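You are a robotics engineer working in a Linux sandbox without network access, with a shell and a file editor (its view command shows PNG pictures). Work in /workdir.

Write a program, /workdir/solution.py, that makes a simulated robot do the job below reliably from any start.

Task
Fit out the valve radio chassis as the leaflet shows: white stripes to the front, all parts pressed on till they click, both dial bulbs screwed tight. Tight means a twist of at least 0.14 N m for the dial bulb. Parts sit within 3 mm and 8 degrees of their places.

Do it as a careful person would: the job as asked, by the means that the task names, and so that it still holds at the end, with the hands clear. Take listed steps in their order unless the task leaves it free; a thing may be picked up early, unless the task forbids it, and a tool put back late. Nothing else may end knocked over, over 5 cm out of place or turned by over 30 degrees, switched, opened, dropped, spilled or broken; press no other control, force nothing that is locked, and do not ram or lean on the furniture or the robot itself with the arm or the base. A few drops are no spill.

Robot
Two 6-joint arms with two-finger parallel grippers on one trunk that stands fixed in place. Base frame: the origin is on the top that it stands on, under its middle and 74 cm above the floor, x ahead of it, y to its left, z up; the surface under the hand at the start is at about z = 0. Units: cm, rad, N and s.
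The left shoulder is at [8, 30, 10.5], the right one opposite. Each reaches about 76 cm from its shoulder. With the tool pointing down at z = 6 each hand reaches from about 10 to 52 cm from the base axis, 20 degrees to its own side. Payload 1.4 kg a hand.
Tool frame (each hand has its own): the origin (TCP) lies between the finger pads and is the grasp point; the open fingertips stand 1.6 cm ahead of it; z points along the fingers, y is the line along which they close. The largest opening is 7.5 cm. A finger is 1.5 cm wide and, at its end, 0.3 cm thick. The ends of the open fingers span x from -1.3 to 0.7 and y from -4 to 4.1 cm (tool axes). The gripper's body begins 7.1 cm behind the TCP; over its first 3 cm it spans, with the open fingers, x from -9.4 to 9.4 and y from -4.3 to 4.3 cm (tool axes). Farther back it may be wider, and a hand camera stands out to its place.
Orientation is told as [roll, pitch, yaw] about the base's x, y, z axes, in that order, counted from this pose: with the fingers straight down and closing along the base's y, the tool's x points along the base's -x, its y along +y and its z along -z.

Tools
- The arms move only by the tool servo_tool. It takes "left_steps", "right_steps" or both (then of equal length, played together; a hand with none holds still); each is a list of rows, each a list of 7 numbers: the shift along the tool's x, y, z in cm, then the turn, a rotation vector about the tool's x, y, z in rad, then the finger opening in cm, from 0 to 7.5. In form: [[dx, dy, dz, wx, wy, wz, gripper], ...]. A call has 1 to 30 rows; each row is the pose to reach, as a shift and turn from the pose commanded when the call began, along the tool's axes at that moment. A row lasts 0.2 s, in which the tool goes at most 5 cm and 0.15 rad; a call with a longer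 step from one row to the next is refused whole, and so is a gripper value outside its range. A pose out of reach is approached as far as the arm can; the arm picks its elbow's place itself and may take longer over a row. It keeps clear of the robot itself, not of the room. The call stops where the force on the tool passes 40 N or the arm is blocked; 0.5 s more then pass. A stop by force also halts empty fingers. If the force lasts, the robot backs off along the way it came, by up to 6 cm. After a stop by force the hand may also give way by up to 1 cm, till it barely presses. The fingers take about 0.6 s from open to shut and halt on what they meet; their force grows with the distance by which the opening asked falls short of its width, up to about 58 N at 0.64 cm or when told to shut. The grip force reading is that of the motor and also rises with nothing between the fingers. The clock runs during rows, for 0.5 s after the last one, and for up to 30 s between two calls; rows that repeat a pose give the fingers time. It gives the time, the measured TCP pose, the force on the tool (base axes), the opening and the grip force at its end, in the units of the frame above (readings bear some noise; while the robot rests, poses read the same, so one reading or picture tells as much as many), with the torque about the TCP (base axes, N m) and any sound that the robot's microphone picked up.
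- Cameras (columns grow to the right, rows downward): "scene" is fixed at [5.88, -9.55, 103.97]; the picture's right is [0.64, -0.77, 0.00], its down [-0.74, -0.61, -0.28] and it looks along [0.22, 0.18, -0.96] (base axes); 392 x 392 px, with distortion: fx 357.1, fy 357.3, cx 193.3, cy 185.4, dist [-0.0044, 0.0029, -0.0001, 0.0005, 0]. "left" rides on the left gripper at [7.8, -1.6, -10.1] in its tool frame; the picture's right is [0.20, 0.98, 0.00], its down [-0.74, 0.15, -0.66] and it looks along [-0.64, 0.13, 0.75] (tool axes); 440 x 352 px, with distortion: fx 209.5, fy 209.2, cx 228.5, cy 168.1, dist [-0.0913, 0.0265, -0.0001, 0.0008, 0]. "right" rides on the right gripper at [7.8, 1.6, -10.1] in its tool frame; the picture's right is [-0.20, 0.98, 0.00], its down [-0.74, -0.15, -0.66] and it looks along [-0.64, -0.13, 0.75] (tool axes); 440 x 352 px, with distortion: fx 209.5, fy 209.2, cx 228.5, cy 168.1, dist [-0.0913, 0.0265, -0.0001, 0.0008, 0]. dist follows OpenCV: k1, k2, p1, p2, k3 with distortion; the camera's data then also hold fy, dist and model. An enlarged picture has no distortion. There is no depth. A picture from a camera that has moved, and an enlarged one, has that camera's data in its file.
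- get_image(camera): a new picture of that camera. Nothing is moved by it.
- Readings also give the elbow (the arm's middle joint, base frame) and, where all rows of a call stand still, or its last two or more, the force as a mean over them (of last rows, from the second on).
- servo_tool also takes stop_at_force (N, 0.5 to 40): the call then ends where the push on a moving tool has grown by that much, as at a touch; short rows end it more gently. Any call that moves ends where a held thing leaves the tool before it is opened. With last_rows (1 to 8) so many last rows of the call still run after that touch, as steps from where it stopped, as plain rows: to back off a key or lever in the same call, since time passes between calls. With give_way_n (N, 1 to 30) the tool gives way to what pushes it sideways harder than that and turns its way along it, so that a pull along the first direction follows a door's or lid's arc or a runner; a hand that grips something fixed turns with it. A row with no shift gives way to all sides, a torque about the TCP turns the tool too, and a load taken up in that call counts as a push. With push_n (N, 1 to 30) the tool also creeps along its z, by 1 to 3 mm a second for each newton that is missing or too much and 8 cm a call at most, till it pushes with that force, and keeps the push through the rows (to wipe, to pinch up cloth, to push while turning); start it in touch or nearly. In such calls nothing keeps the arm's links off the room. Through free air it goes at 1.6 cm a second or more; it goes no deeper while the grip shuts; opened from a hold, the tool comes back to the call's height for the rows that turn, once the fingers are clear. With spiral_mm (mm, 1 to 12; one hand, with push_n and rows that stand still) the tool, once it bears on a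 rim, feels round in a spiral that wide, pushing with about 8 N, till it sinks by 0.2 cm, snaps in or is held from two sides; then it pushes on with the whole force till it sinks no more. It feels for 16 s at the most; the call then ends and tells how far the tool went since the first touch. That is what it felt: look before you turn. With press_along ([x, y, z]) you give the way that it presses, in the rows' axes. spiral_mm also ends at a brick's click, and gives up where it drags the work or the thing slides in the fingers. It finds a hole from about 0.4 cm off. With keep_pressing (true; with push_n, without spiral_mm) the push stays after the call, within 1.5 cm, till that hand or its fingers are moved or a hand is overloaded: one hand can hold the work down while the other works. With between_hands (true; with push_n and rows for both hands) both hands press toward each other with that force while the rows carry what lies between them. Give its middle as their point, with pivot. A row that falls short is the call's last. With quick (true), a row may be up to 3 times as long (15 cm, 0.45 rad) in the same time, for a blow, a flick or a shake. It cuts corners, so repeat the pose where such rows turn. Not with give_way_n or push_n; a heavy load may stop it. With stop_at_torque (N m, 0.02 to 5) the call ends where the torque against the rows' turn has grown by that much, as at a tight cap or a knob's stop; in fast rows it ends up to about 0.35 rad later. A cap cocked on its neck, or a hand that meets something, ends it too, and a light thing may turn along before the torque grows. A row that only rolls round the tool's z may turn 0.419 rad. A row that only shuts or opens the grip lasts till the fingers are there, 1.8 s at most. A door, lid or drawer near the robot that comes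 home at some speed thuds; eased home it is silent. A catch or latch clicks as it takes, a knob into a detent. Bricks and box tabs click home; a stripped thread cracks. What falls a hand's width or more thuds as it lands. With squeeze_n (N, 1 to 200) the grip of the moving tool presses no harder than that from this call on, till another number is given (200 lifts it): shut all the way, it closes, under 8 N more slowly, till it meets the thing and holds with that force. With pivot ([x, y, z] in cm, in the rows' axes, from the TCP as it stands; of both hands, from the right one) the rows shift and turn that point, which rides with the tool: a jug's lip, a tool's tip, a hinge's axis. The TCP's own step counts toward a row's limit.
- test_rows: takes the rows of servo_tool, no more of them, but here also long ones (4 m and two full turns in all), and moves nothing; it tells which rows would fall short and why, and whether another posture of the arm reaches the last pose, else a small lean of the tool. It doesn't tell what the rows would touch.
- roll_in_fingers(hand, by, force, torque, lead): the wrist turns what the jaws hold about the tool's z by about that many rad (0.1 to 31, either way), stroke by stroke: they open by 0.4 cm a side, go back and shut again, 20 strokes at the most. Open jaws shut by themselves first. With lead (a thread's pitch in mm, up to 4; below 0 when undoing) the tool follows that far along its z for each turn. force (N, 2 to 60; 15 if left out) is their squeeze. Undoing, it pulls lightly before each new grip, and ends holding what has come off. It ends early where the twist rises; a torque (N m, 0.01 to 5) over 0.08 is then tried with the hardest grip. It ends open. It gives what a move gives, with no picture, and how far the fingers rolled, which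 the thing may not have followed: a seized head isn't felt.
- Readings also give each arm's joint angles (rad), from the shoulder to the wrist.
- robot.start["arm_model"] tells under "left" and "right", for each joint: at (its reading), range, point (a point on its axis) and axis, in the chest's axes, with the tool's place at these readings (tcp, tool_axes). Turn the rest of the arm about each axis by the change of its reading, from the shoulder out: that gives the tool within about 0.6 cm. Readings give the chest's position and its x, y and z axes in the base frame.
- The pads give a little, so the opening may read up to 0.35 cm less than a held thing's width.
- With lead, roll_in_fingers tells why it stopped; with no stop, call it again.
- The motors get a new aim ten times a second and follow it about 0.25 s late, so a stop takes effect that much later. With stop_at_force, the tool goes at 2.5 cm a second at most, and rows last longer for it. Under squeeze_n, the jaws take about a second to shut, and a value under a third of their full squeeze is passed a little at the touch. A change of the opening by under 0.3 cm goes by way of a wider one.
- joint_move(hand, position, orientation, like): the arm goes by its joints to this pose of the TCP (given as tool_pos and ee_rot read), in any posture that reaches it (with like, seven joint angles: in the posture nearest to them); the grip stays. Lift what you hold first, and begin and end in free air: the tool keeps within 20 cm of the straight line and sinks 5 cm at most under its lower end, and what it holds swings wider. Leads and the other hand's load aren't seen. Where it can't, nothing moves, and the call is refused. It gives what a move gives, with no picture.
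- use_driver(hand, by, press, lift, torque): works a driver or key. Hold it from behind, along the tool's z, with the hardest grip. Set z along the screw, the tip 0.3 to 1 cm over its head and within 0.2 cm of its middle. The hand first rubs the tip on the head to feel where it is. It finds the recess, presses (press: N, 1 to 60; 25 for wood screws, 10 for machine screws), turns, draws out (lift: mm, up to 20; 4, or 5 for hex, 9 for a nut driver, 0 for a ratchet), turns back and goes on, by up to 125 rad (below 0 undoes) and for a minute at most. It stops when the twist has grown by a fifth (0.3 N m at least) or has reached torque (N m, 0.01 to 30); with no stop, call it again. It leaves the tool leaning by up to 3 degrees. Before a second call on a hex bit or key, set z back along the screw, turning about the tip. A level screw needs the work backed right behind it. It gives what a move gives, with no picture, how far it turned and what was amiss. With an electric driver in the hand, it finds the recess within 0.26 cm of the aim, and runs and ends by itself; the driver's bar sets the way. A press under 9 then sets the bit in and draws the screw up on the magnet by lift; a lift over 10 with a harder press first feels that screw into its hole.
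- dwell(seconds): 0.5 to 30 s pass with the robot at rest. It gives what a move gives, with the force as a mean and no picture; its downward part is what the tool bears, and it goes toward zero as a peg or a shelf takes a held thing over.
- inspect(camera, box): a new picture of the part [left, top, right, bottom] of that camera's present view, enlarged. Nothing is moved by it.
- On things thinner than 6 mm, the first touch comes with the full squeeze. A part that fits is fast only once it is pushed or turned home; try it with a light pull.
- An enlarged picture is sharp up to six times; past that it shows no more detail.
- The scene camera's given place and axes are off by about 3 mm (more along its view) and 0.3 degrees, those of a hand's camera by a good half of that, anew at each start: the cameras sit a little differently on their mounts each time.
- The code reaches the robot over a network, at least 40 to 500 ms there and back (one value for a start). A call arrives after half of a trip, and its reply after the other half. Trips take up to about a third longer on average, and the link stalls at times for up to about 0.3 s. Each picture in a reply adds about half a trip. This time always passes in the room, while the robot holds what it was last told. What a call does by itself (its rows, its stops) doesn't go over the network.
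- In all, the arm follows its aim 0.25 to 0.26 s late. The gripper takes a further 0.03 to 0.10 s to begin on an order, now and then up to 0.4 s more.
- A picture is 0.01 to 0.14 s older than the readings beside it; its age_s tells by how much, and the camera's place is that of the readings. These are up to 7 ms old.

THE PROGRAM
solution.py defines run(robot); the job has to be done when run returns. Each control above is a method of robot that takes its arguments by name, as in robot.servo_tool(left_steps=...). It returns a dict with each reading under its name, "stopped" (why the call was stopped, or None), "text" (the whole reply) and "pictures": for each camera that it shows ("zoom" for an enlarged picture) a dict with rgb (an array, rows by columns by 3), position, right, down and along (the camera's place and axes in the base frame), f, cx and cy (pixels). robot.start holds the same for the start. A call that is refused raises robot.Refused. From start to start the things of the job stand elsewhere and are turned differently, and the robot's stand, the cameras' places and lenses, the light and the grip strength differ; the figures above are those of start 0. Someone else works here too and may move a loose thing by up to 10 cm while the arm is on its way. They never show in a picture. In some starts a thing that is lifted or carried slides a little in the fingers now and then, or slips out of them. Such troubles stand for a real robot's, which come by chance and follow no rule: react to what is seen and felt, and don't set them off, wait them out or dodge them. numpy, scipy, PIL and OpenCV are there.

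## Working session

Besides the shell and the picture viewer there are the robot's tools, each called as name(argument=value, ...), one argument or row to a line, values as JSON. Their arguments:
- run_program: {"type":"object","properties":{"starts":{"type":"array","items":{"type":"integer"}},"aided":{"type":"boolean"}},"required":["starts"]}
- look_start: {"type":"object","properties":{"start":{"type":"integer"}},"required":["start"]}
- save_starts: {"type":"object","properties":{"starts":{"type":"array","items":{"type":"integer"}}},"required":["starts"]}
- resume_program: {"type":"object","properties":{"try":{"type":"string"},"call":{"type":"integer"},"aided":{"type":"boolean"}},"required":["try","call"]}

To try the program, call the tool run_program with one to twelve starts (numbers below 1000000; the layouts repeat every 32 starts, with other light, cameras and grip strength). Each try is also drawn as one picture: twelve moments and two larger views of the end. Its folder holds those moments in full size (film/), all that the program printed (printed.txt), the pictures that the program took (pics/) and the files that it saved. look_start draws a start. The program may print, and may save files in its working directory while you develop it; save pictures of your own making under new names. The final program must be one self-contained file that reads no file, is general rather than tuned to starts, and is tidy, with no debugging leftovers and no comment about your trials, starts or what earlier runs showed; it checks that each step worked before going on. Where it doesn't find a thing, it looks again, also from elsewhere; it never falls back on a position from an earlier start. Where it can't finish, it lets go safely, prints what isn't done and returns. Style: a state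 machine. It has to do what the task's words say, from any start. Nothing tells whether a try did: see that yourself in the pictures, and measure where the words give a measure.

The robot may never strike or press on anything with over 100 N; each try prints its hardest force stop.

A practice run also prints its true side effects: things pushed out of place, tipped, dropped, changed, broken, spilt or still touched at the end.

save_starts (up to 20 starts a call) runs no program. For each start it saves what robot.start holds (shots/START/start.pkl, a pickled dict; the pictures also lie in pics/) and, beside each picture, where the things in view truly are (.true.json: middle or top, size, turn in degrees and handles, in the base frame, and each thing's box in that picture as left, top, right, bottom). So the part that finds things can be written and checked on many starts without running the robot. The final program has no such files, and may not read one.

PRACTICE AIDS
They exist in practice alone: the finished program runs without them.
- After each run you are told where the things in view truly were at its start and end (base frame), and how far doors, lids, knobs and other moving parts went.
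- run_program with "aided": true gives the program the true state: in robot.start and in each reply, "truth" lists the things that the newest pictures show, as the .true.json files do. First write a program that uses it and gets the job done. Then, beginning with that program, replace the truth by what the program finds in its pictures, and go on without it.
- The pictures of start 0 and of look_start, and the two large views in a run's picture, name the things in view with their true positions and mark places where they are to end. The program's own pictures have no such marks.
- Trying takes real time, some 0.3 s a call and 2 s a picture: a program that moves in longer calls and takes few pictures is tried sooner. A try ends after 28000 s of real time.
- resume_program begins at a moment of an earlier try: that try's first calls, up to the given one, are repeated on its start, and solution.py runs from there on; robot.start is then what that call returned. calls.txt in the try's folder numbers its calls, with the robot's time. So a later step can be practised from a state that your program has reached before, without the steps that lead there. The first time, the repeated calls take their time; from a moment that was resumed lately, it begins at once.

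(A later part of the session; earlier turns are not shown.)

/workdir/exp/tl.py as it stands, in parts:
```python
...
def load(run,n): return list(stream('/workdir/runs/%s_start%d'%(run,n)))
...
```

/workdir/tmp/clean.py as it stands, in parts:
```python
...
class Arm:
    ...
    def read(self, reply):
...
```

```bash
cd /workdir; cat src/b_vision.py; cat exp/tl.py; cat exp/sum.py; cat lg; cat exp/show.py
```

```text
# ---------------------------------------------------------------- shapes
def tone(colour, against=None):
    """The way in colour space in which a face stands out from its neighbour or from any background."""
    if colour is None:
        return np.zeros(3)
    colour = np.array(colour, float)
    if against is not None:
        step = colour - against
    else:
        step = colour - colour.mean() + 0.3 * (colour.mean() - 115)
    return unit(step) if np.linalg.norm(step) > 12 else np.zeros(3)


def hull_planes(points):
    return np.unique(ConvexHull(points).equations.round(5), axis=0)


class Solids:
    """Convex bodies, each given by its planes, that hide things from a camera."""

    def __init__(self, bodies=()):
        self.bodies = list(bodies)
        self.planes = np.vstack(self.bodies) if self.bodies else np.zeros((0, 4))
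        self.starts = np.cumsum([0] + [len(b) for b in self.bodies[:-1]])

    def at(self, T):
        back = inv(T)
        return Solids([b @ back for b in self.bodies])

    def __add__(self, other):
        return Solids(self.bodies + other.bodies)

    def hide(self, eye, points):
        if not self.bodies or not len(points):
            return np.zeros(len(points), bool)
        rays = points - eye
        height = self.planes[:, :3] @ eye + self.planes[:, 3]
        slope = rays @ self.planes[:, :3].T
        slope[np.abs(slope) < 1e-9] = 1e-9
        t = -height / slope
        enter = np.maximum.reduceat(np.where(slope < 0, t, 0.0), self.starts, axis=1)
        leave = np.minimum.reduceat(np.where(slope > 0, t, 1.0), self.starts, axis=1)
        return ((leave - enter) * np.linalg.norm(rays, axis=1)[:, None] > 0.03).any(1)


class Shape:
    """The edges by which a thing is recognised. Each lies between two faces, the first on its left."""

    def __init__(self):
        self.blocks, self.bodies, self.tints = [], [], [np.zeros((0, 9))]

    def add(self, a, b, first, second, colours, sharp, weight=1.0):
        both = colours[0] is not None and colours[1] is not None
        fields = (a, b, first, second, tone(colours[0]), -tone(colours[1]),
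                  tone(colours[0], colours[1]) if both else tone(colours[0]) - tone(colours[1]), [float(sharp), weight])
        count = len(np.atleast_2d(a))
        self.blocks.append(np.hstack([np.broadcast_to(f, (count, np.shape(f)[-1])) for f in fields]))

    def patch(self, corners, colour, ground, weight=1.0, sides=None):
        """A flat mark; its corners run anticlockwise as seen from outside."""
        corners = np.array(corners, float)
        normal = unit(np.cross(corners[1] - corners[0], corners[2] - corners[1]))
        sides = slice(None) if sides is None else list(sides)
        self.add(corners[sides], np.roll(corners, -1, 0)[sides], normal, normal, (colour, ground), True, weight)

    def label(self, x, y, z, length, width, colour, ground, weight=1.0):
        self.patch([(x + i * length / 2, y + j * width / 2, z) for i, j in ((-1, -1), (1, -1), (1, 1), (-1, 1))],
                   colour, ground, weight)

    def disc(self, x, y, z, radius, colour, ground, weight=1.0):
        self.patch(1.013 * radius * circle(16) + (x, y, z), colour, ground, weight)

    def lathe(self, x, y, profile, weight=1.0, sides=32, solid=True):
        """A round body. Profile rows, from below: radius, height, colour from there on, and whether it is a rim."""
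        out = circle(sides)
        facing = unit(out + np.roll(out, -1, 0))
        rings = [np.array([x, y, z]) + r * out for r, z, _, _ in profile]
        normals = [-EZ + 0 * out]
        for (r0, z0, _, _), (r1, z1, _, _) in zip(profile, profile[1:]):
            normals.append(unit((z1 - z0) * facing + (r0 - r1) * EZ))
        normals.append(EZ + 0 * out)
        for k, (r, z, colour, rim) in enumerate(profile):
            if rim is not None and r > 0:
                self.add(rings[k], np.roll(rings[k], -1, 0), normals[k + 1], normals[k],
                         (colour, profile[max(k - 1, 0)][2]), rim, weight)
            if k + 1 < len(profile) and profile[k + 1][1] > z + 1e-3:
                self.add(rings[k], rings[k + 1], np.roll(normals[k + 1], 1, 0), normals[k + 1], (colour, colour), False, weight)
                if solid:
                    corners = [np.array([x, y, h]) + max(s - 0.03, 0.01) * out[::sides // 8]
                               for s, h in ((r, z), profile[k + 1][:2])]
                    self.bodies.append(hull_planes(np.vstack(corners)))

    def box(self, low, high, colour, weight=1.0, foot=True):
        ends = np.array([low, high], float)
        for axis in range(3):
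            i, j = (axis + 1) % 3, (axis + 2) % 3
            for u, v in ((0, 0), (0, 1), (1, 0), (1, 1)):
                a, b = ends.copy()
                a[i] = b[i] = ends[u, i]
                a[j] = b[j] = ends[v, j]
                faces = [(2 * u - 1) * np.eye(3)[i], (2 * v - 1) * np.eye(3)[j]]
                if foot or b[2] > low[2]:
                    self.add(a, b, *faces[::1 if u == v else -1], (colour, colour), True, weight)
        self.bodies.append(box_planes(ends[0] + 0.02, ends[1] - 0.02))

    def tint(self, points, normals, colour):
        """Spots on the surface whose colour is known."""
        self.tints.append(np.hstack(np.broadcast_arrays(np.atleast_2d(points), normals, colour)).astype(float))

    def band(self, radius, heights, colour):
        for z in heights:
            self.tint(radius * circle(10) + z * EZ, circle(10), colour)

    def lid(self, radius, z, colour):
        self.tint(radius * circle(5) + z * EZ, EZ, colour)

    def done(self):
        self.edges, self.solids, self.spots = np.vstack(self.blocks), Solids(self.bodies), np.vstack(self.tints)
        return self

    def outline(self, view, T, blockers, count):
        """About so many visible points on the edges: edge numbers, places along them, tones and weights."""
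        eye = apply(inv(T), view.camera[:3, 3])
        e = self.edges
        towards = unit(eye - e[:, 0:3])
        first, second = (towards * e[:, 6:9]).sum(1), (towards * e[:, 9:12]).sum(1)
        crease = (first > 0.08) & (second > 0.08) & (e[:, 21] > 0)
        index = np.flatnonzero(crease | (first * second < 0))
        (a, depth_a), (b, depth_b) = view.project(apply(T, e[index, 0:3])), view.project(apply(T, e[index, 3:6]))
        near = (np.minimum(depth_a, depth_b) > 1.5) & (np.maximum(a, b) > 0).all(1) & (np.minimum(a, b) < view.size).all(1)
        index, length = index[near], np.minimum(np.linalg.norm(a - b, axis=1), 400)[near]
        length = length * np.minimum(e[index, 22], 1.0)
        reach = np.cumsum(length)
        marks = np.arange(0.5, reach[-1], max(reach[-1] / count, 1.5)) if len(reach) else np.zeros(0)
        slot = np.searchsorted(reach, marks)
        index, along = index[slot], 1 - (reach[slot] - marks) / length[slot]
        local = self.points(index, along)[0]
        seen = view.shows(apply(T, local), 4, blockers)
        seen[seen] = ~self.solids.hide(eye, local[seen])
        index, along = index[seen], along[seen]
        tones = np.where(crease[index, None], e[index, 18:21], np.where(first[index, None] > 0, e[index, 12:15], e[index, 15:18]))
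        return index, along, tones, np.maximum(e[index, 22], 1.0)

    def points(self, index, along):
        a, b = self.edges[index, 0:3], self.edges[index, 3:6]
        return a + along[:, None] * (b - a), unit(b - a)


def box_planes(low, high):
    return np.vstack([np.c_[np.eye(3), -np.array(high, float)], np.c_[-np.eye(3), np.array(low, float)]])


# ---------------------------------------------------------------- pictures
MAT, WOOD = (130, 143, 121), (215, 168, 112)


PALETTE = np.stack(np.meshgrid(*[np.arange(1.5, 256, 4, dtype=np.float32)] * 3, indexing="ij"), -1).reshape(-1, 3)


def colour_density(colour):
    """How likely each shade of the palette is on a surface of this colour: in shadow, in the light, or glossy."""
    colour, density = np.array(colour, float), 0.0
    for share, light, gloss in ((0.35, 0.5, 0), (0.45, 0.95, 0), (0.2, 0.85, 50)):
        mean = np.minimum(light * colour + gloss, 248)
        covariance = 0.16 ** 2 * np.outer(colour, colour) + (9 + 0.5 * gloss) ** 2 + (2.5 + mean.max() / 50) ** 2 * np.eye(3)
        root = np.linalg.inv(np.linalg.cholesky(covariance)).astype(np.float32)
        off = (PALETTE - mean.astype(np.float32)) @ root.T
        density = density + share * np.linalg.det(root) * (1 + np.einsum("ij,ij->i", off, off) / 8) ** -5.5
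    return density


GROUNDS = {colour: colour_density(colour) for colour in (MAT, WOOD)}


@lru_cache(None)
def likeness(colour):
    """For each shade of the palette: how much it speaks for this colour rather than for the ground, from 0 to 1."""
    own = colour_density(colour)
    return (own / (own + 6e-6 + 0.5 * sum(density for other, density in GROUNDS.items() if other != colour))).astype(np.float32)


def shades(pixels):
    r, g, b = np.moveaxis(np.minimum(pixels, 255).astype(np.int32) >> 2, -1, 0)
    return r << 12 | g << 6 | b


def sample(image, pixels):
    pixels = np.asarray(pixels, np.float32)
    return cv2.remap(image, pixels[..., 0], pixels[..., 1], cv2.INTER_LINEAR, borderMode=cv2.BORDER_REPLICATE)


class View:
    """A picture with its lens, the place of its camera and what is known to block its sight."""

    def __init__(self, picture, camera=None, blockers=Solids()):
        self.rgb = np.asarray(picture["rgb"], np.uint8)
        self.size = np.array(self.rgb.shape[1::-1])
        self.focal = np.array([picture["f"], picture.get("fy", picture["f"])])
        self.centre = np.array([picture["cx"], picture["cy"]]) - 0.5
        self.dist = np.array(picture.get("dist", np.zeros(5)), float)
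        if camera is None:
            u, _, v = np.linalg.svd(np.array([picture["right"], picture["down"], picture["along"]]).T)
            camera = pose(u @ v, picture["position"])
        self.camera, self.blockers = camera, blockers
        self.gain = np.ones(3, np.float32)
        self.slopes = self.maps = self.shades = None

    def project(self, points):
        local = (points - self.camera[:3, 3]) @ self.camera[:3, :3]
        flat = local[..., :2] / np.maximum(local[..., 2:], 0.1)
        if self.dist.any():
            k1, k2, p1, p2, k3 = self.dist
            x, y = flat[..., :1], flat[..., 1:]
            r2 = np.minimum(x * x + y * y, 3.0)
            flat = flat * (1 + r2 * (k1 + r2 * (k2 + r2 * k3))) + np.concatenate(
                [2 * p1 * x * y + p2 * (r2 + 2 * x * x), p1 * (r2 + 2 * y * y) + 2 * p2 * x * y], -1)
        return flat * self.focal + self.centre, local[..., 2]

    def shows(self, points, margin=4, blockers=Solids()):
        pixels, depth = self.project(points)
        seen = (depth > 1.5) & (pixels > margin).all(1) & (pixels < self.size - 1 - margin).all(1)
        seen[seen] = ~(self.blockers + blockers).hide(self.camera[:3, 3], points[seen])
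        return seen

    def rays(self, pixels):
        flat = (np.array(pixels, float).reshape(-1, 2) - self.centre) / self.focal
        if self.dist.any():
            flat = cv2.undistortPoints(flat[:, None], np.eye(3), self.dist)[:, 0]
        return unit(np.c_[flat, np.ones(len(flat))]) @ self.camera[:3, :3].T

    def on_level(self, pixels, z):
        rays, eye = self.rays(pixels), self.camera[:3, 3]
        return eye + rays * ((z - eye[2]) / np.minimum(rays[:, 2], -0.02))[:, None]

    def paint(self, colour, where=slice(None)):
        """How much the pixels look like this colour."""
        if self.shades is None:
            self.shades = shades(cv2.GaussianBlur(self.rgb.astype(np.float32), (0, 0), 0.8) * self.gain)
        return likeness(tuple(int(c) for c in colour))[self.shades[where]]

    def facing(self, spots, poses):
        eyes = apply(inv(poses), self.camera[:3, 3])
        return (unit(eyes - spots[:, :3]) * spots[:, 3:6]).sum(-1)

    def spot_matches(self, spots, poses, blockers=None):
        """For each pose and spot: how well its colour is met (0 to 1), and how squarely it is seen."""
        points, facing = apply(poses, spots[:, :3]), self.facing(spots, poses)
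        pixels, depth = self.project(points)
        seen = (facing > 0.2) & (depth > 1.5) & (pixels > 0).all(-1) & (pixels < self.size - 1).all(-1)
        if blockers is not None:
            seen[seen] = self.shows(points[seen], 0, blockers)
        x, y = np.rint(np.where(seen[..., None], pixels, 0)).astype(int).transpose(2, 0, 1)
        matches = np.zeros(seen.shape)
        for colour in np.unique(spots[:, 6:], axis=0):
            k = (spots[:, 6:] == colour).all(1)
            matches[:, k] = self.paint(colour, (y[:, k], x[:, k]))
        return matches, seen * facing

    def gradients(self):
        if self.slopes is None:
            smooth = cv2.GaussianBlur(self.rgb.astype(np.float32), (0, 0), 0.7)
            self.slopes = [cv2.Sobel(smooth, cv2.CV_32F, i, 1 - i, scale=1 / 8) for i in (1, 0)]
        return self.slopes

    def edge_maps(self):
        """How much each pixel looks like an edge, for eight directions."""
        if self.maps is None:
            gx, gy = self.gradients()
            xx, yy, xy = (gx * gx).sum(2), (gy * gy).sum(2), (gx * gy).sum(2)
            a = np.arange(8, dtype=np.float32)[:, None, None] * np.float32(np.pi / 8)
            c, s = np.cos(a), np.sin(a)
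            strength = np.sqrt(np.maximum(c * c * xx + 2 * c * s * xy + s * s * yy, 0))
            strength = np.maximum(strength - 1.5 * np.roll(strength, 4, 0) - 1.0, 0)
            self.maps = strength / (strength + 6)
        return self.maps

    def normals(self, points, tangents):
        """Pixels of edge points and the directions across the edges, towards their first faces."""
        pixels = self.project(points)[0]
        along = unit(self.project(points + 0.01 * tangents)[0] - pixels)
        return pixels, np.stack([along[:, 1], -along[:, 0]], 1)

    def nearest_edges(self, pixels, normals, tones, reach):
        """How far across each point the likeliest edge lies, and how clear it is (0 to 1)."""
        steps = np.arange(-int(reach) - 1, int(reach) + 2)
        where = pixels[:, None] + steps[None, :, None] * normals[:, None]
        gx, gy = (sample(g, where) for g in self.gradients())
        nx, ny = normals[:, None, :1], normals[:, None, 1:]
        across, lengthwise = gx * nx + gy * ny, gx * ny - gy * nx
        size = np.linalg.norm(across, axis=2)
        toned = np.linalg.norm(tones, axis=1)[:, None] > 0.1
        strength = np.where(toned, 0.3 * size + 0.7 * (across * unit(tones)[:, None]).sum(2), size)
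        clear = np.maximum(strength - 0.8 * np.linalg.norm(lengthwise, axis=2) - 0.7, 0)
        clear = (clear / (clear + 5))[:, 1:-1]
        before, here, after = strength[:, :-2], strength[:, 1:-1], strength[:, 2:]
        clear = clear * ((here >= before) & (here > after))
        best = np.argmax(clear * np.exp(-0.5 * (steps[1:-1] / (0.9 * reach)) ** 2), axis=1)
        pick = (np.arange(len(best)), best)
        bulge = np.maximum(2 * here[pick] - before[pick] - after[pick], 1e-6)
        return steps[1:-1][best] + np.clip((after[pick] - before[pick]) / (2 * bulge), -0.5, 0.5), clear[pick]


# ---------------------------------------------------------------- fitting shapes to pictures
def nudged(T, step):
    return pose(rot(step[3:]) @ T[:3, :3], T[:3, 3] + step[:3])


def difference(T, T0):
    return np.r_[T[:3, 3] - T0[:3, 3], rotvec(T[:3, :3] @ T0[:3, :3].T)]


def spread(shift, turn, axes=np.eye(3)):
    """The covariance of a pose whose shifts and turns along these axes have these standard deviations."""
    basis = np.kron(np.eye(2), axes)
    return basis @ np.diag(np.r_[np.ones(3) * shift, np.ones(3) * turn] ** 2) @ basis.T


def lever(arm):
    """How a pose error about one point reads at a point so far away."""
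    L = np.eye(6)
    L[:3, 3:] = np.cross(arm, np.eye(3))
    return L


class Fit:
    def __init__(self, T, information=np.zeros((6, 6)), score=0.0, count=0, surprise=0.0):
        self.T, self.information, self.score, self.count, self.surprise = T, information, score, count, surprise

    def merit(self):
        """The score, counting for less where few edges were in sight."""
        return self.score * np.sqrt(self.count)


def fit_shape(shape, T, views, prior, reaches=(8, 5, 3, 2), blockers=Solids(), mean=None, count=500):
    """Draws a shape's edges onto those of the pictures. The score tells what share of them was found."""
    mean = T if mean is None else mean
    stiffness = np.linalg.inv(prior)
    for reach in reaches:
        found, total, seen = [], 0.0, 0
        for view in views:
            index, along, tones, weights = shape.outline(view, T, blockers, count)
            if len(index):
                local, tangents = shape.points(index, along)
                pixels, normals = view.normals(apply(T, local), tangents @ T[:3, :3].T)
                offsets, clear = view.nearest_edges(pixels, normals, tones, reach)
                found.append((view, local, pixels + offsets[:, None] * normals, normals, clear * weights))
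                total, seen = total + weights.sum(), seen + len(index)
        if seen < 12:
            return Fit(T)
        for width in (max(0.6 * reach, 0.8), max(0.35 * reach, 0.6), max(0.2 * reach, 0.5)):
            information, pull, score = np.zeros((6, 6)), np.zeros(6), 0.0
            for view, local, targets, normals, weights in found:
                points = apply(T, local)
                pixels = view.project(points)[0]
                slope = ((view.project(points + 0.001 * np.eye(3)[:, None])[0] - pixels) * normals).sum(2).T * 1000
                rows = np.hstack([slope, np.cross(points - T[:3, 3], slope)])
                gaps = ((targets - pixels) * normals).sum(1)
                trust = weights / (1 + (gaps / width) ** 2) ** 2 / (6 * width ** 2)
                information += rows.T @ (rows * trust[:, None])
                pull += rows.T @ (trust * gaps)
                score += (weights * np.exp(-0.5 * (gaps / 0.9) ** 2)).sum()
            T = nudged(T, np.linalg.solve(information + stiffness, pull - stiffness @ difference(T, mean)))
    off = difference(T, mean)
    return Fit(T, information, score / total, seen, float(np.sqrt(off @ stiffness @ off)))


def best_shifts(shape, T, view, reach, blockers=Solids(), count=300, keep=1):
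    """The shifts in the picture, up to so many pixels, at which the shape's outline meets the most edges."""
    index, along, _, weights = shape.outline(view, T, blockers, count)
    if len(index) < 12:
        return []
    local, tangents = shape.points(index, along)
    pixels, normals = view.normals(apply(T, local), tangents @ T[:3, :3].T)
    direction = np.rint(np.arctan2(normals[:, 1], normals[:, 0]) * 8 / np.pi).astype(int) % 8
    maps, reach = view.edge_maps(), int(reach)
    total = np.zeros((2 * reach + 1, 2 * reach + 1), np.float32)
    for d, (x, y), weight in zip(direction, np.rint(pixels).astype(int), weights):
        x0, y0 = max(x - reach, 0), max(y - reach, 0)
        window = maps[d, y0:y + reach + 1, x0:x + reach + 1]
        top, left = y0 - y + reach, x0 - x + reach
        total[top:top + window.shape[0], left:left + window.shape[1]] += weight * window
    total = cv2.GaussianBlur(total / np.float32(weights.sum()), (0, 0), 1.0)
    ys, xs = np.nonzero(total >= cv2.dilate(total, np.ones((7, 7))))
    order = np.argsort(-total[ys, xs])[:keep]
    middle = pixels.mean(0)
    return [(float(total[y, x]), middle, middle + (x - reach, y - reach)) for y, x in zip(ys[order], xs[order])]


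def search_shape(shape, guesses, view, prior, reach, blockers=Solids(), mean=None, level=None, tries=3, count=500):
    """Fits a shape from the best of many guesses, each slid over the picture (on a level, if one is given)."""
    starts = []
    eye = view.camera[:3, 3]
    for T in guesses:
        for value, old, new in best_shifts(shape, T, view, reach, blockers, keep=2):
            if level is None:
                a, b = view.rays([old, new])
                turn = rot(np.cross(a, b))
                starts.append((value, pose(turn, eye - turn @ eye) @ T))
            else:
                a, b = view.on_level([old, new], level)
                starts.append((value, shifted(T, b - a)))
    starts.sort(key=lambda s: -s[0])
    fits = [fit_shape(shape, T, [view], prior, (6, 4, 3, 2), blockers, mean, count) for _, T in starts[:tries]]
    return max(fits, key=Fit.merit, default=Fit(guesses[0]))
exec(open('/workdir/dev.py').read()); load_src()
KINDS={k.name:k for k in KIT}
class Rb: start=pickle.load(open('/workdir/shots/0/start.pkl','rb'))
arms=[Arm(Rb,s) for s in('left','right')]
def restore(d):
    b=Bench(); b.chassis=d['chassis']; b.surveyed=True; b.furniture=[Thing(FURNITURE[i],T) for i,T in d['furniture']]; b.parts=[Thing(KINDS[k],T) for k,T,_ in d['parts']]
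    for p,(_,_,f) in zip(b.parts,d['parts']): p.fitted=bool(f)
    for a,s in zip(arms,d.get('arms',[])): a.errors,a.doubt,a.joints,a.gain,a.width=s['errors'],s['doubt'],s['joints'],s['gain'],s['width']; a.aim=a.joints
    return b
def load(run,n): return list(stream('/workdir/runs/%s_start%d'%(run,n)))
def snap(L,call): return restore([d for d in L if d['name']=='snap' and d['call']<=call][-1])
def view(L,n): return toview([d for d in L if d.get('n')==n and 'png' in d][0])
def callpath(L,c):
    C=[d for d in L if d['name']=='call']; k=[i for i,d in enumerate(C) if d['call']==c][0]; d=C[k]
    side=[s for s in('left','right') if s+'_steps' in d['kw']][0]; rows=np.array(d['kw'][side+'_steps'])
    T=pose_from_reading(side,C[k-1]['r'])@pose(rot(rows[:,3:6]),rows[:,:3]); return arms[side=='right'],inverse(side,T)[0],rows[:,6],d
def tilt(T): return np.degrees([np.arctan2(T[1,0],T[0,0]),np.arccos(np.clip(T[2,2],-1,1))]).round(0)
NAMES=['f%d'%(i//2) for i in range(2*len(FINGER_BALLS))]+['body%d'%i for i in range(len(BODY_BALLS))]+['cam%d'%i for i in range(3)]+['yawm','wrist','f25','f50','f75','elbow','guard']
def save(ims,c=2,path='/workdir/tmp/s.png'):
    h,w=ims[0].shape[:2]; ims=[cv2.resize(i,(w,h)) for i in ims]
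    while len(ims)%c: ims.append(ims[0]*0)
    cv2.imwrite(path,np.vstack([np.hstack(ims[i:i+c]) for i in range(0,len(ims),c)]))
"""sum.py RUN [starts]: one line per task"""
import sys,glob,re
runs=sorted(glob.glob('/workdir/runs/%s_start*'%sys.argv[1]),key=lambda r:int(r.split('start')[-1]))
want=[a for a in sys.argv[2:] if a.isdigit()]; allt='all' in sys.argv
AB=dict(INSPECT='i',PLAN='',APPROACH='a',GRIP='g',CARRY='',SET_DOWN='d',INSERT='n',PRESS='p',RELEASE='',SCREW='w',CHECK='',RECOVER='R',SEARCH='S',PUT_BY='B',CHOOSE=' ',FINISH='F')
for r in runs:
    n=r.split('start')[-1]
    if want and n not in want: continue
    out=[];cur=None;t=0
    for l in open(r+'/out.txt'):
        m=re.match(r'([A-Z_]+) (.*?) ?t(\d+) call (\d+) view (\d+) cpu (\d+)',l)
        if m:
            st,name,t=m.group(1),m.group(2),int(m.group(3)); cpu=m.group(6)
            if st not in('CHOOSE','FINISH','CHECK') and name and (cur is None or cur['name']!=name or cur['done']): cur=dict(name=name,t=t,s='',done=0,call=m.group(4)); out.append(cur)
            if cur and not cur['done']: cur['s']+=AB.get(st,''); cur['e']=t
        elif cur is None: 
            if 'missing' in l and '[]' not in l: print('  ',l.strip())
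        elif l.startswith('    DONE'): cur['done']=1
        elif '##' in l: cur['s']+='{%s}'%re.sub(r"Mishap|[()\"']|the |stopped in row \d+ \w+ hand: |; .*|"+cur['name'],'',l.strip()[3:])[:34]
        elif l.startswith('    stir'): cur['s']+='~'
        elif 'FAILED' in l: cur['s']+='X'
        elif 'no route' in l: cur['s']+='r'
        elif 'allowed False' in l: cur['s']+='!'
        elif 'thing' in l and 'False' in l: cur['s']+='?'
        elif 'follow chassis' in l: cur['s']+='C'
        elif l.startswith('    missing') and '[]' not in l: cur['s']+='M'
    plain=lambda c:c['done'] and re.fullmatch(r'iagn~?p|iagn~ w',c['s'].strip())
    print('%s: t%d cpu%s done %d/%d'%(n,t,cpu,sum(c['done'] for c in out),len(out)),' '.join('%s%s'%(c['e']-c['t'],'~'*c['s'].count('~')) for c in out if plain(c)))
    for c in out:
        if not plain(c): print('    %s %s @%d %ds: %s'%('ok ' if c['done'] else 'BAD',c['name'],c['t'],c['e']-c['t'],re.sub(r'r{4,}','r+',c['s'].strip())[:260]))
#!/usr/bin/env python3
"""lg RUN START t0 t1 [exclude-regex]"""
import sys,re
run,n,t0,t1=sys.argv[1],sys.argv[2],int(sys.argv[3]),int(sys.argv[4]); ex=sys.argv[5] if len(sys.argv)>5 else 'learn|twist|found|sight_chassis|chassis not|sight_load'
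t=0
for l in open(f'/workdir/runs/{run}_start{n}/out.txt'):
    m=re.match(r'([A-Z_]+) (.*?) ?t(\d+) call (\d+) view (\d+) cpu (\d+)',l)
    if m: t=int(m.group(3)); l='%s t%s c%s v%s'%(m.group(1),m.group(3),m.group(4),m.group(5))+(' '+m.group(2) if m.group(1)=='INSPECT' else '')
    if t0<=t<=t1 and not re.search(ex,l) and not l.startswith(('CHOOSE','PLAN')): print(re.sub(r' +',' ',re.sub(r'\[ ','[',l.rstrip())).replace('search ','')[:190])
"""show.py RUN n n n ... : views with their fits"""
import sys; sys.path.insert(0,'/workdir')
import dev; from dev import *
dev.load_src('c_models'); K={k.name:k.shape for k in dev.KIT+dev.FURNITURE}; K['chassis']=dev.CHASSIS
run=glob.glob('/workdir/runs/'+sys.argv[1]+'*')[0] if not os.path.exists(sys.argv[1]) else sys.argv[1]
raw='raw' in sys.argv; want=[int(a) for a in sys.argv[2:] if a.isdigit()]; ims={}
for d in stream(run):
    if d.get('n') in want and 'png' in d:
        v=toview(d); im=overlay(v,[] if raw else [(K[k],T) for k,T in d['fits']],1.25 if len(want)>4 else 1.5,count=400)
        cv2.putText(im,'%d %s %s'%(d['n'],d['name'],d['side']),(4,14),0,.5,(0,255,255),1); ims[d['n']]=im
ims=[ims[n] for n in want if n in ims]; h,w=ims[0].shape[:2]; ims=[cv2.resize(i,(w,h)) for i in ims]; c=3 if len(ims)>4 else 2
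while len(ims)%c: ims.append(ims[0]*0)
cv2.imwrite('/workdir/tmp/s.png',np.vstack([np.hstack(ims[i:i+c]) for i in range(0,len(ims),c)]))
```

View /workdir/start0/pics/000_scene.png

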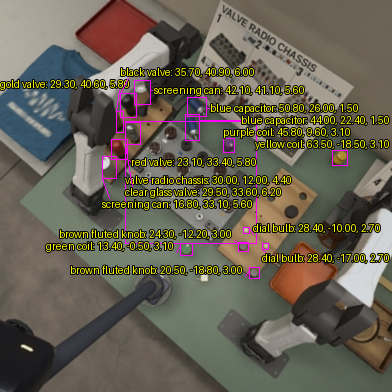

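```bash
cd /workdir; python exp/sum.py 021; cat dev.py | head -60
```

```text
0: t859 cpu92 done 11/11 60 62~ 48 45 44 49 51 48 56~ 52 46
1: t529 cpu79 done 3/4 54 38 42
    BAD orange block @288 241s: ia!? ia!? iagd{ cant be brought over its place}Rd{ cant be brought over its place}Rd{ cant be brought over its place}Rd{ cant be brought over its place}Rd{ cant be brought over its place}RB ia!? iagn~{ cant be brought over its place}Rn?{place for  doesnt show}
2: t932 cpu101 done 11/11 46 47 69~ 60 58 57 59 74~ 46 46
    ok  green coil @274 123s: ia? iS iagd iagnp
   missing ['clear valve']
3: t511 cpu97 done 3/4 39 44 40
    BAD orange block @392 119s: iagd{ cant be brought over its place}Rd{ cant be brought over its place}Rr{no way to carry }Rr{no way to carry }Rr{no way to carry }RB iagd{ cant be brought over its place}R{arm fell short}R{arm fell short}R{arm fell short}R{arm fell short}FB
4: t719 cpu113 done 1/2 58
    BAD yellow coil @292 427s: ia? iS iagd{ cant be brought over its place}Rd{ cant be brought over its place}Rd{ cant be brought over its place}Rd{ cant be brought over its place}Rd{ cant be brought over its place}RB ia!!g{ doesnt come up}R iS iag{ doesnt come up}R iag{ doesnt come up}R i?
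   missing ['gold valve']
5: t881 cpu164 done 3/4 33 40
    ok  brown knob @315 72s: iia? iagnp
    BAD orange block @440 441s: ia!!!!!gd{stopped in row 1 right hand: held }RSM ia!gd{ cant be brought over its place}Rd{ cant be brought over its place}Rd{ cant be brought over its place}Rd{ cant be brought over its place}Rd{ cant be brought over its place}RB ia? iSM ia!gd{ cant be brought
6: t450 cpu87 done 3/4 70 35 39
    BAD orange block @292 158s: ia!? iagr!!d{ cant be brought over its place}Rd{ cant be brought over its place}Rr{no way to carry }Rr{no way to carry }Rr{no way to carry }RB ia!!!!!!!!!!{no way to take hold of }R ia!!!!!!!!{no way to take hold of }R ia!!!!!!!!{no way to take hold of }R ia!!
7: t1067 cpu154 done 9/10 70 51~ 52 42 51 42 46 54
    BAD green coil @281 375s: iSM Sr iSM Sr iSM S
    ok  screening can @765 76s: iag{arm fell short}R iagnp
8: t917 cpu97 done 11/11 47 57 54 46 56 48 50 44
    ok  green coil @299 105s: iagd iagnp
    ok  screening can @528 70s: iag{arm fell short}R iagnp
    ok  gold valve @721 79s: iagn~~p
   missing ['dial bulb']
9: t744 cpu182 done 1/3 47
    BAD brown knob @256 378s: ia? i?a? iS ia!? ia? ia? i?a{no way to take hold of }R i?a? i?a{no way to take hold of }R i?a{no way to take hold of }R iS ia? ia{no way to take hold of }R i?a{no way to take hold of }R i?a{no way to take hold of }R iS ia? i?a{no way to take hold of }R
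    BAD orange block @688 56s: iagrd{ cant be brought over its place}Rr+{no way to carry }Rr{no way to carry }FB
10: t562 cpu70 done 3/4 47 34 48
    BAD orange block @344 218s: iagd{ cant be brought over its place}Rd{ cant be brought over its place}Rd{ cant be brought over its place}Rd{ cant be brought over its place}Rd{ cant be brought over its place}RB iagd{ cant be brought over its place}Rd{ cant be brought over its place}Rd{ cant
12: t991 cpu106 done 11/11 47 47 53 58 56 54~ 51 42
    ok  purple coil @176 66s: iragnp
    ok  green coil @303 110s: iagd iagnp
    ok  clear valve @476 149s: i?S iagnp
import json,pickle,glob,os,sys,time
exec(open('/workdir/src/a_geom.py').read())
np.set_printoptions(precision=3,suppress=True,linewidth=190)
from mont import mont
def loadpic(path):
    d=json.load(open(path[:-4]+'.json')); d['rgb']=cv2.imread(path)[:,:,::-1].copy(); return d
def campose(p):
    R=np.array([p['right'],p['down'],p['along']]).T; u,_,v=np.linalg.svd(R); return pose(u@v,p['position'])
def proj(p,X,C=None):
    C=campose(p) if C is None else C
    Y=apply(inv(C),X); x=Y[...,:2]/Y[...,2:]
    if 'dist' in p:
        k1,k2,p1,p2,k3=p['dist']; r2=(x*x).sum(-1,keepdims=True); a,b=x[...,:1],x[...,1:]
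        x=x*(1+k1*r2+k2*r2*r2)+np.concatenate([2*p1*a*b+p2*(r2+2*a*a),p1*(r2+2*b*b)+2*p2*a*b],-1)
    return x*[p['f'],p.get('fy',p['f'])]+[p['cx'],p['cy']]
def backproj(p,uv,z,C=None):
    C=campose(p) if C is None else C
    uv=np.array(uv,float).reshape(-1,2)
    K=np.array([[p['f'],0,p['cx']],[0,p.get('fy',p['f']),p['cy']],[0,0,1]])
    x=cv2.undistortPoints(uv[:,None],K,np.array(p.get('dist',[0]*5),float))[:,0]
    d=np.c_[x,np.ones(len(x))]@C[:3,:3].T
    return C[:3,3]+d*((z-C[2,3])/d[:,2])[:,None]
exec(open('/workdir/src/b_vision.py').read())
def overlay(view,items,scale=2,blockers=Solids(),count=900):
    im=cv2.resize(view.rgb[:,:,::-1],None,fx=scale,fy=scale,interpolation=cv2.INTER_CUBIC)
    for shape,T in items:
        i,a,t,w=shape.outline(view,T,blockers,count)
        if not len(i): continue
        l,tg=shape.points(i,a); px,n=view.normals(apply(T,l),tg@T[:3,:3].T)
        o,c=view.nearest_edges(px,n,t,2)
        for p,oo,cc in zip(px,o,c):
            good=cc>0.15 and abs(oo)<1
            cv2.circle(im,tuple(np.rint(((p+.5)*scale-.5)*16).astype(int)),10,(0,255,0) if good else (0,0,255),-1,cv2.LINE_AA,4)
    return im
def log_pics(run):
    start,log=pickle.load(open(run+'/log.pkl','rb')); last=start; out=[]
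    for k,(name,kw,r,cmd) in enumerate(log):
        if 'clock' in r: last=r
        for c,p in r['pictures'].items(): out.append(dict(k=k,cam=kw.get('camera'),zoom=c=='zoom',pic=p,read=last,reply=r))
    return out
def bundle(build,P,free,groups,reaches=(6,4,3,3,2,2),blockers=Solids(),count=700,psig=0.5,lens=False):
    """groups: list of dict(T=,views=[..],prior=cov,mean=); refines shape parameters and poses together."""
    P=dict(P); P0=dict(P); L=np.zeros(5 if lens else 0)
    def setlens(v,L):
        if not lens: return
        if not hasattr(v,'base'): v.base=(v.focal.copy(),v.centre.copy(),v.dist.copy())
        z=not v.base[2].any()
        v.focal=v.base[0]*(1+L[0]*1e-2*(not z)); v.centre=v.base[1]+(L[1:3] if z else L[3:5])
    for reach in reaches:
        S=build(P); D=[build({**P,k:P[k]+1e-3}) for k in free]
        n=len(free)+len(L); H=np.eye(n)/psig**2; g=np.r_[[(P0[k]-P[k]) for k in free],-L]/psig**2; keep=[]; sc=[]
        for G in groups:
            T=G['T']; St=np.linalg.inv(G['prior']); A=St.copy(); b=-St@difference(T,G['mean']); B=np.zeros((6,n)); C=np.zeros((n,n)); c=np.zeros(n); s=0;tot=1e-9
            for v in G['views']:
                setlens(v,L)
                i,a,t,w=S.outline(v,T,blockers,count)
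                if len(i)<10: continue
                l,tg=S.points(i,a); X=apply(T,l); px,nr=v.normals(X,tg@T[:3,:3].T); o,cl=v.nearest_edges(px,nr,t,reach)
                sl=((v.project(X+0.001*np.eye(3)[:,None])[0]-px)*nr).sum(2).T*1000
                Jp=np.hstack([sl,np.cross(X-T[:3,3],sl)])
```

```bash
cd /workdir; ./lg 021 1 285 420 | head -70
```

```text
CHECK t288 c151 v36
INSPECT t288 c151 v36 orange block
 best 0.40 n292 s1.1 view 38
 best 0.58 n293 s1.3 view 38
 sight_thing 0.59 n293 s0.3 view 38
 thing orange block True [56.17 -4.22 0.93] [-168.72 87.71]
 plan orange block cost 4.30 stops 186 160
APPROACH t292 c154 v38
 allowed False -0.3 [1.39 -0.88 2.86 0.99 0.85 -1.73]
 sight_thing 0.43 n34 s0.5 view 39
 thing orange block False [56.17 -4.22 0.93] [-168.72 87.71]
 pick left 554 of 736 z [0.64 -0.05 -0.77]
INSPECT t299 c157 v39 orange block
 best 0.63 n289 s0.8 view 41
 best 0.53 n290 s1.4 view 41
 sight_thing 0.63 n289 s0.1 view 41
 thing orange block True [56.09 -4.45 1.21] [-163.56 87.66]
 plan orange block cost 5.86 stops 277 160
APPROACH t304 c160 v41
 allowed False -0.2 [1.37 -0.88 2.87 0.97 0.85 -1.75]
 sight_thing 0.02 n87 s0.1 view 42
 thing orange block False [56.09 -4.45 1.21] [-163.56 87.66]
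 pick left 550 of 736 z [0.64 -0.06 -0.77]
INSPECT t311 c163 v42 orange block
 best 0.61 n292 s1.3 view 44
 best 0.53 n289 s1.4 view 44
 sight_thing 0.62 n292 s0.5 view 44
 thing orange block True [56.35 -4.5 0.88] [157.65 87.82]
 plan orange block cost 8.25 stops 164 160
APPROACH t321 c167 v44
 sight_thing 0.54 n234 s1.2 view 45
 thing orange block True [56.19 -4.51 0.96] [157.58 87.52]
 pick right 606 of 736 z [0.54 -0.01 -0.84]
GRIP t327 c169 v45
 down [-0.1 -0.01 -0.13 -0.12 0.16 0.24] [0.2 0.2 0. ]
 grip (0.0,) 3.08
 lifted F [-4.2 -2.4 -1.8]
CARRY t339 c179 v45
 goal False None [30.86 -19.11 0.72] [150.81 90. ] q [0.65 -0.15 2.31 0.72 0.52 1.04]
SET_DOWN t342 c180 v45
 load [0.12 0.05 0.06 0.99 0.34 -0.73]
 ## Mishap("the orange block can't be brought over its place")
RECOVER t348 c186 v46
CARRY t351 c188 v46
 goal False None [30.99 -18.63 0.72] [180. 90.] q [0.55 -0.35 2.48 0.47 0.28 0.43]
SET_DOWN t354 c189 v46
 load [0.1 0.06 0.1 0.67 0.23 -0.51]
 ## Mishap("the orange block can't be brought over its place")
RECOVER t360 c195 v47
CARRY t363 c197 v47
 goal False None [56.19 -4.51 0.96] [157.58 87.52] q [0.53 0.82 0.99 0.82 0.26 0.45]
SET_DOWN t366 c198 v47
 load [0.12 0.08 0.08 0.99 0.16 -0.79]
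 ## Mishap("the orange block can't be brought over its place")
RECOVER t372 c204 v48
CARRY t375 c206 v48
 goal False None [56.19 -4.51 0.96] [157.58 87.52] q [0.52 0.84 1. 0.81 0.24 0.46]
SET_DOWN t376 c207 v48
 load [0.12 0.08 0.07 1.11 0.09 -0.89]
 ## Mishap("the orange block can't be brought over its place")
RECOVER t382 c213 v49
CARRY t384 c215 v49
 goal False None [56.19 -4.51 0.96] [157.58 87.52] q [0.52 0.84 1.01 0.81 0.24 0.45]
SET_DOWN t385 c216 v49
 load [0.12 0.08 0.07 1.03 0.02 -0.82]
 ## Mishap("the orange block can't be brought over its place")
RECOVER t391 c222 v50
PUT_BY t392 c223 v50
 grip (3.98,) 3.98
 grip (7.5,) 7.5
```

```bash
cd /workdir; python exp/show.py 021_start1 38 39 41 42 44 45; cat > exp/t60.py <<'E'
exec(open('/workdir/exp/tl.py').read())
L=load('021',1)
for d in L:
    if d.get('n') in (37,38,40,41,43,44,45) and d.get('truth'):
        for t in d['truth']:
            if 'plug' in t['name']: print(d['n'],t)
E
python exp/t60.py
```

```text
(no output)
```

View /workdir/tmp/s.png

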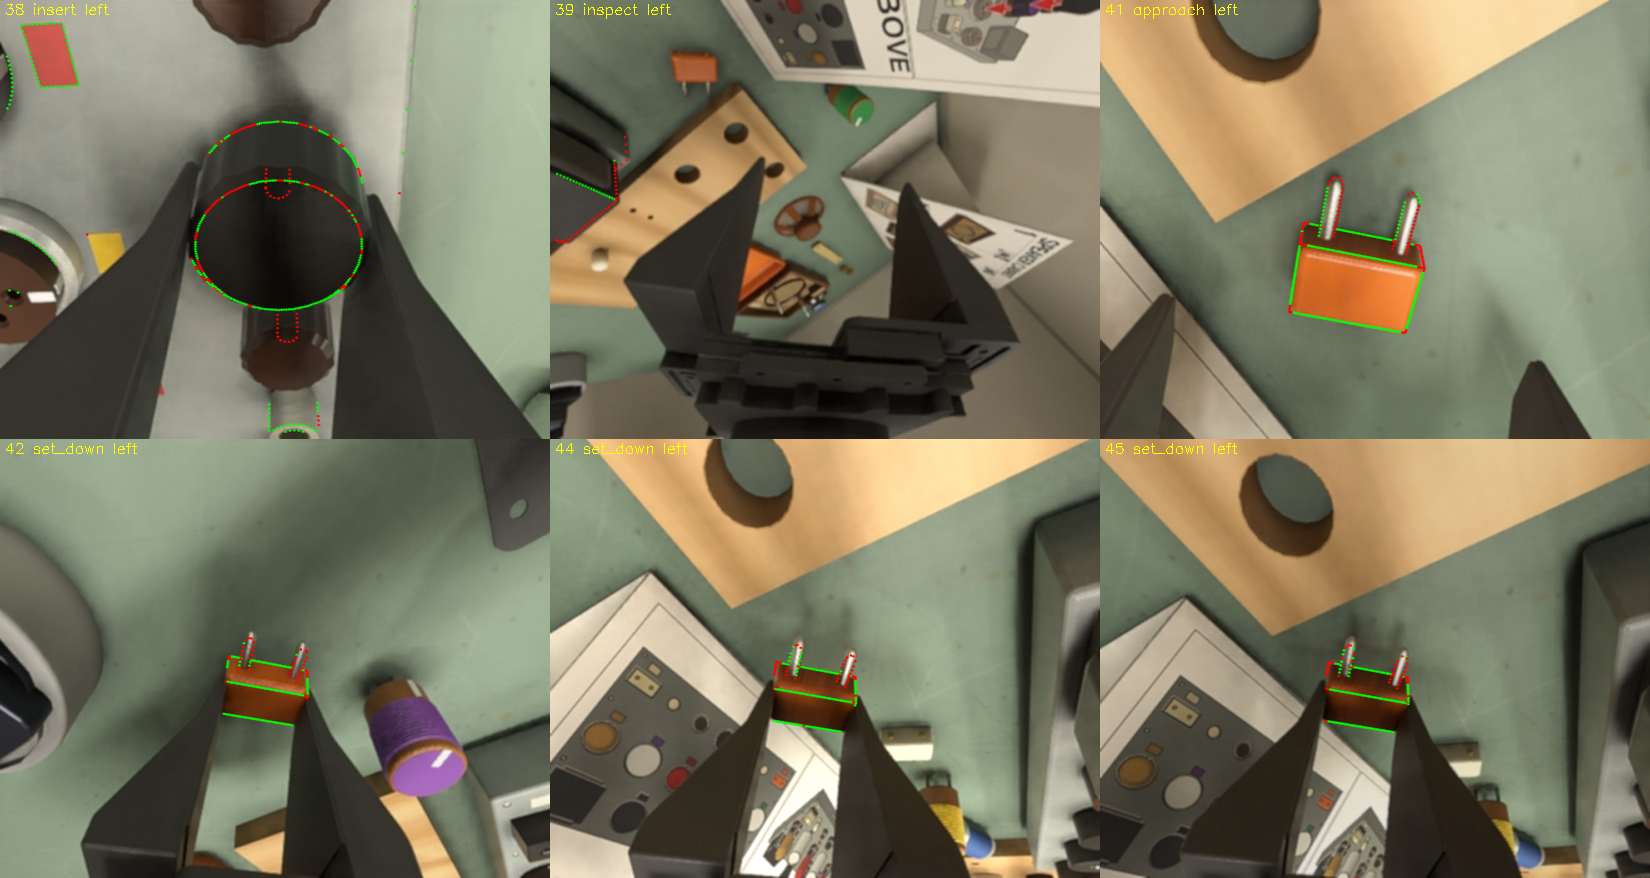

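```bash
cd /workdir; sed -i "s|run=glob.glob('/workdir/runs/'+sys.argv\[1\]+'\*')\[0\] if not os.path.exists(sys.argv\[1\]) else sys.argv\[1\]|run='/workdir/runs/'+sys.argv[1]|" exp/show.py; python exp/show.py 021_start1 38 39 41 42 44 45
```

```text
(no output)
```

View /workdir/tmp/s.png

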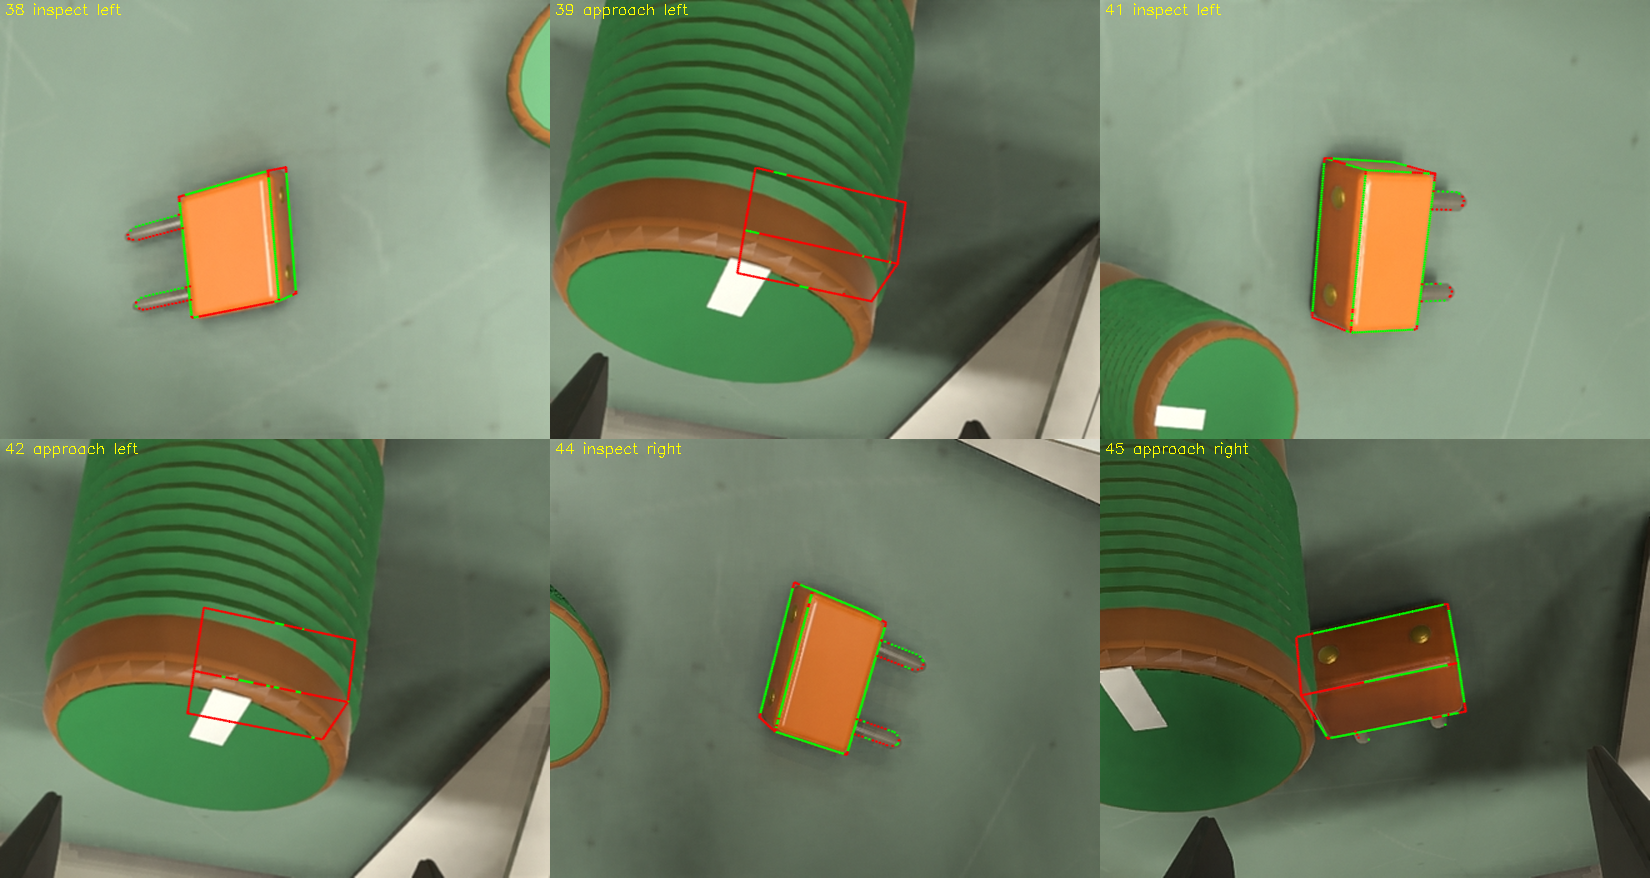

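```bash
cd /workdir; ./lg 021 5 438 540 | head -60; cat runs/021_start5/printed.txt | head
```

```text
CHECK t440 c183 v53
INSPECT t440 c183 v53 orange block
 best 0.51 n290 s1.5 view 55
 best 0.46 n297 s1.3 view 55
 sight_thing 0.52 n290 s0.3 view 55
 thing orange block True [8.78 10.28 1.01] [81.97 90.03]
 plan orange block cost 7.08 stops 1108 76
APPROACH t443 c186 v55
 allowed False 0.9 [-2.24 0.2 2.39 0.98 -0.58 0.91]
 allowed False 0.9 [-2.24 0.2 2.4 0.97 -0.58 0.92]
 allowed False 0.9 [-2.23 0.19 2.4 0.97 -0.58 0.92]
 allowed False 0.9 [-2.23 0.2 2.41 0.96 -0.58 0.92]
 allowed False 0.9 [-2.23 0.2 2.41 0.96 -0.58 0.93]
 allowed True 0.3 [1.23 -0.39 2.52 0.99 0.02 1.54]
 sight_thing 0.62 n291 s2.1 view 56
 thing orange block True [8.5 10.4 1.01] [135.58 89.03]
 pick right 654 of 736 z [-0.02 0.01 -1. ]
GRIP t456 c194 v56
 down [-0.04 0.08 -0.02 -0.04 -0. -0.2 ] [0.1 3. -0.2]
 grip (0.0,) 3.08
 lifted F [0.5 0.5 -0.8]
CARRY t466 c201 v56
 allowed True 0.5 [1.24 -0.39 2.52 0.99 0.01 1.55]
 goal False None [ 8.19 -15.3 0.72] [165. 90.] q [1.24 -0.43 2.42 1.12 0.02 1.56]
SET_DOWN t473 c203 v56
 load [0. 0. 0. 0. 0. 0.]
 ! 474.8 ['stopped in row 1 (right hand): the held thing left the tool; the commanded pose is now the measured one']
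 ## Mishap('stopped in row 1 (right hand): the held thing left the tool; the commanded pose is now the measured one')
RECOVER t475 c205 v57
 grip (3.08,) 3.1
 grip (7.5,) 7.49
SEARCH t482 c211 v57
 missing ['gold valve']
set_down: stopped in row 1 (right hand): the held thing left the tool; the commanded pose is now the measured one
set_down: the orange block can't be brought over its place
set_down: the orange block can't be brought over its place
set_down: the orange block can't be brought over its place
set_down: the orange block can't be brought over its place
set_down: the orange block can't be brought over its place
set_down: the orange block can't be brought over its place
set_down: the orange block can't be brought over its place
set_down: the orange block can't be brought over its place
set_down: the orange block can't be brought over its place
```

```bash
cd /workdir; python exp/show.py 021_start5 55 56 57 58; cat > exp/t60.py <<'E'
exec(open('/workdir/exp/tl.py').read())
L=load('021',5)
for d in L:
    if d['name']=='call' and 199<=d['call']<=207: print(d['call'],d['what'],d['r']['clock'],d['r']['right_gripper_width'],d['r']['right_gripper_force'],d['r']['right_tool_pos'],d['r'].get('stopped'), len(d['kw'].get('right_steps',[])))
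    if d.get('n') in (55,56,57,58,59) and d.get('truth'):
        for t in d['truth']:
            if 'plug' in t['name']: print(d['n'],t)
E
python exp/t60.py
```

```text
199 servo_tool 462.6 4.09 0.0 [7.54, 12.58, 3.59] None 2
200 servo_tool 464.1 3.08 58.5 [7.51, 12.56, 3.51] None 3
201 servo_tool 466.4 3.08 57.7 [7.51, 12.46, 5.34] None 8
203 servo_tool 473.3 0.0 35.2 [7.59, -13.13, 5.97] None 26
205 servo_tool 474.8 0.0 36.2 [7.64, -13.2, 5.89] stopped in row 1 (right hand): the held thing left the tool; the commanded pose is now the measured one 9
206 servo_tool 475.9 0.0 35.9 [7.64, -13.19, 5.89] None 2
207 servo_tool 476.7 0.0 35.2 [7.65, -13.2, 5.9] None 1
```

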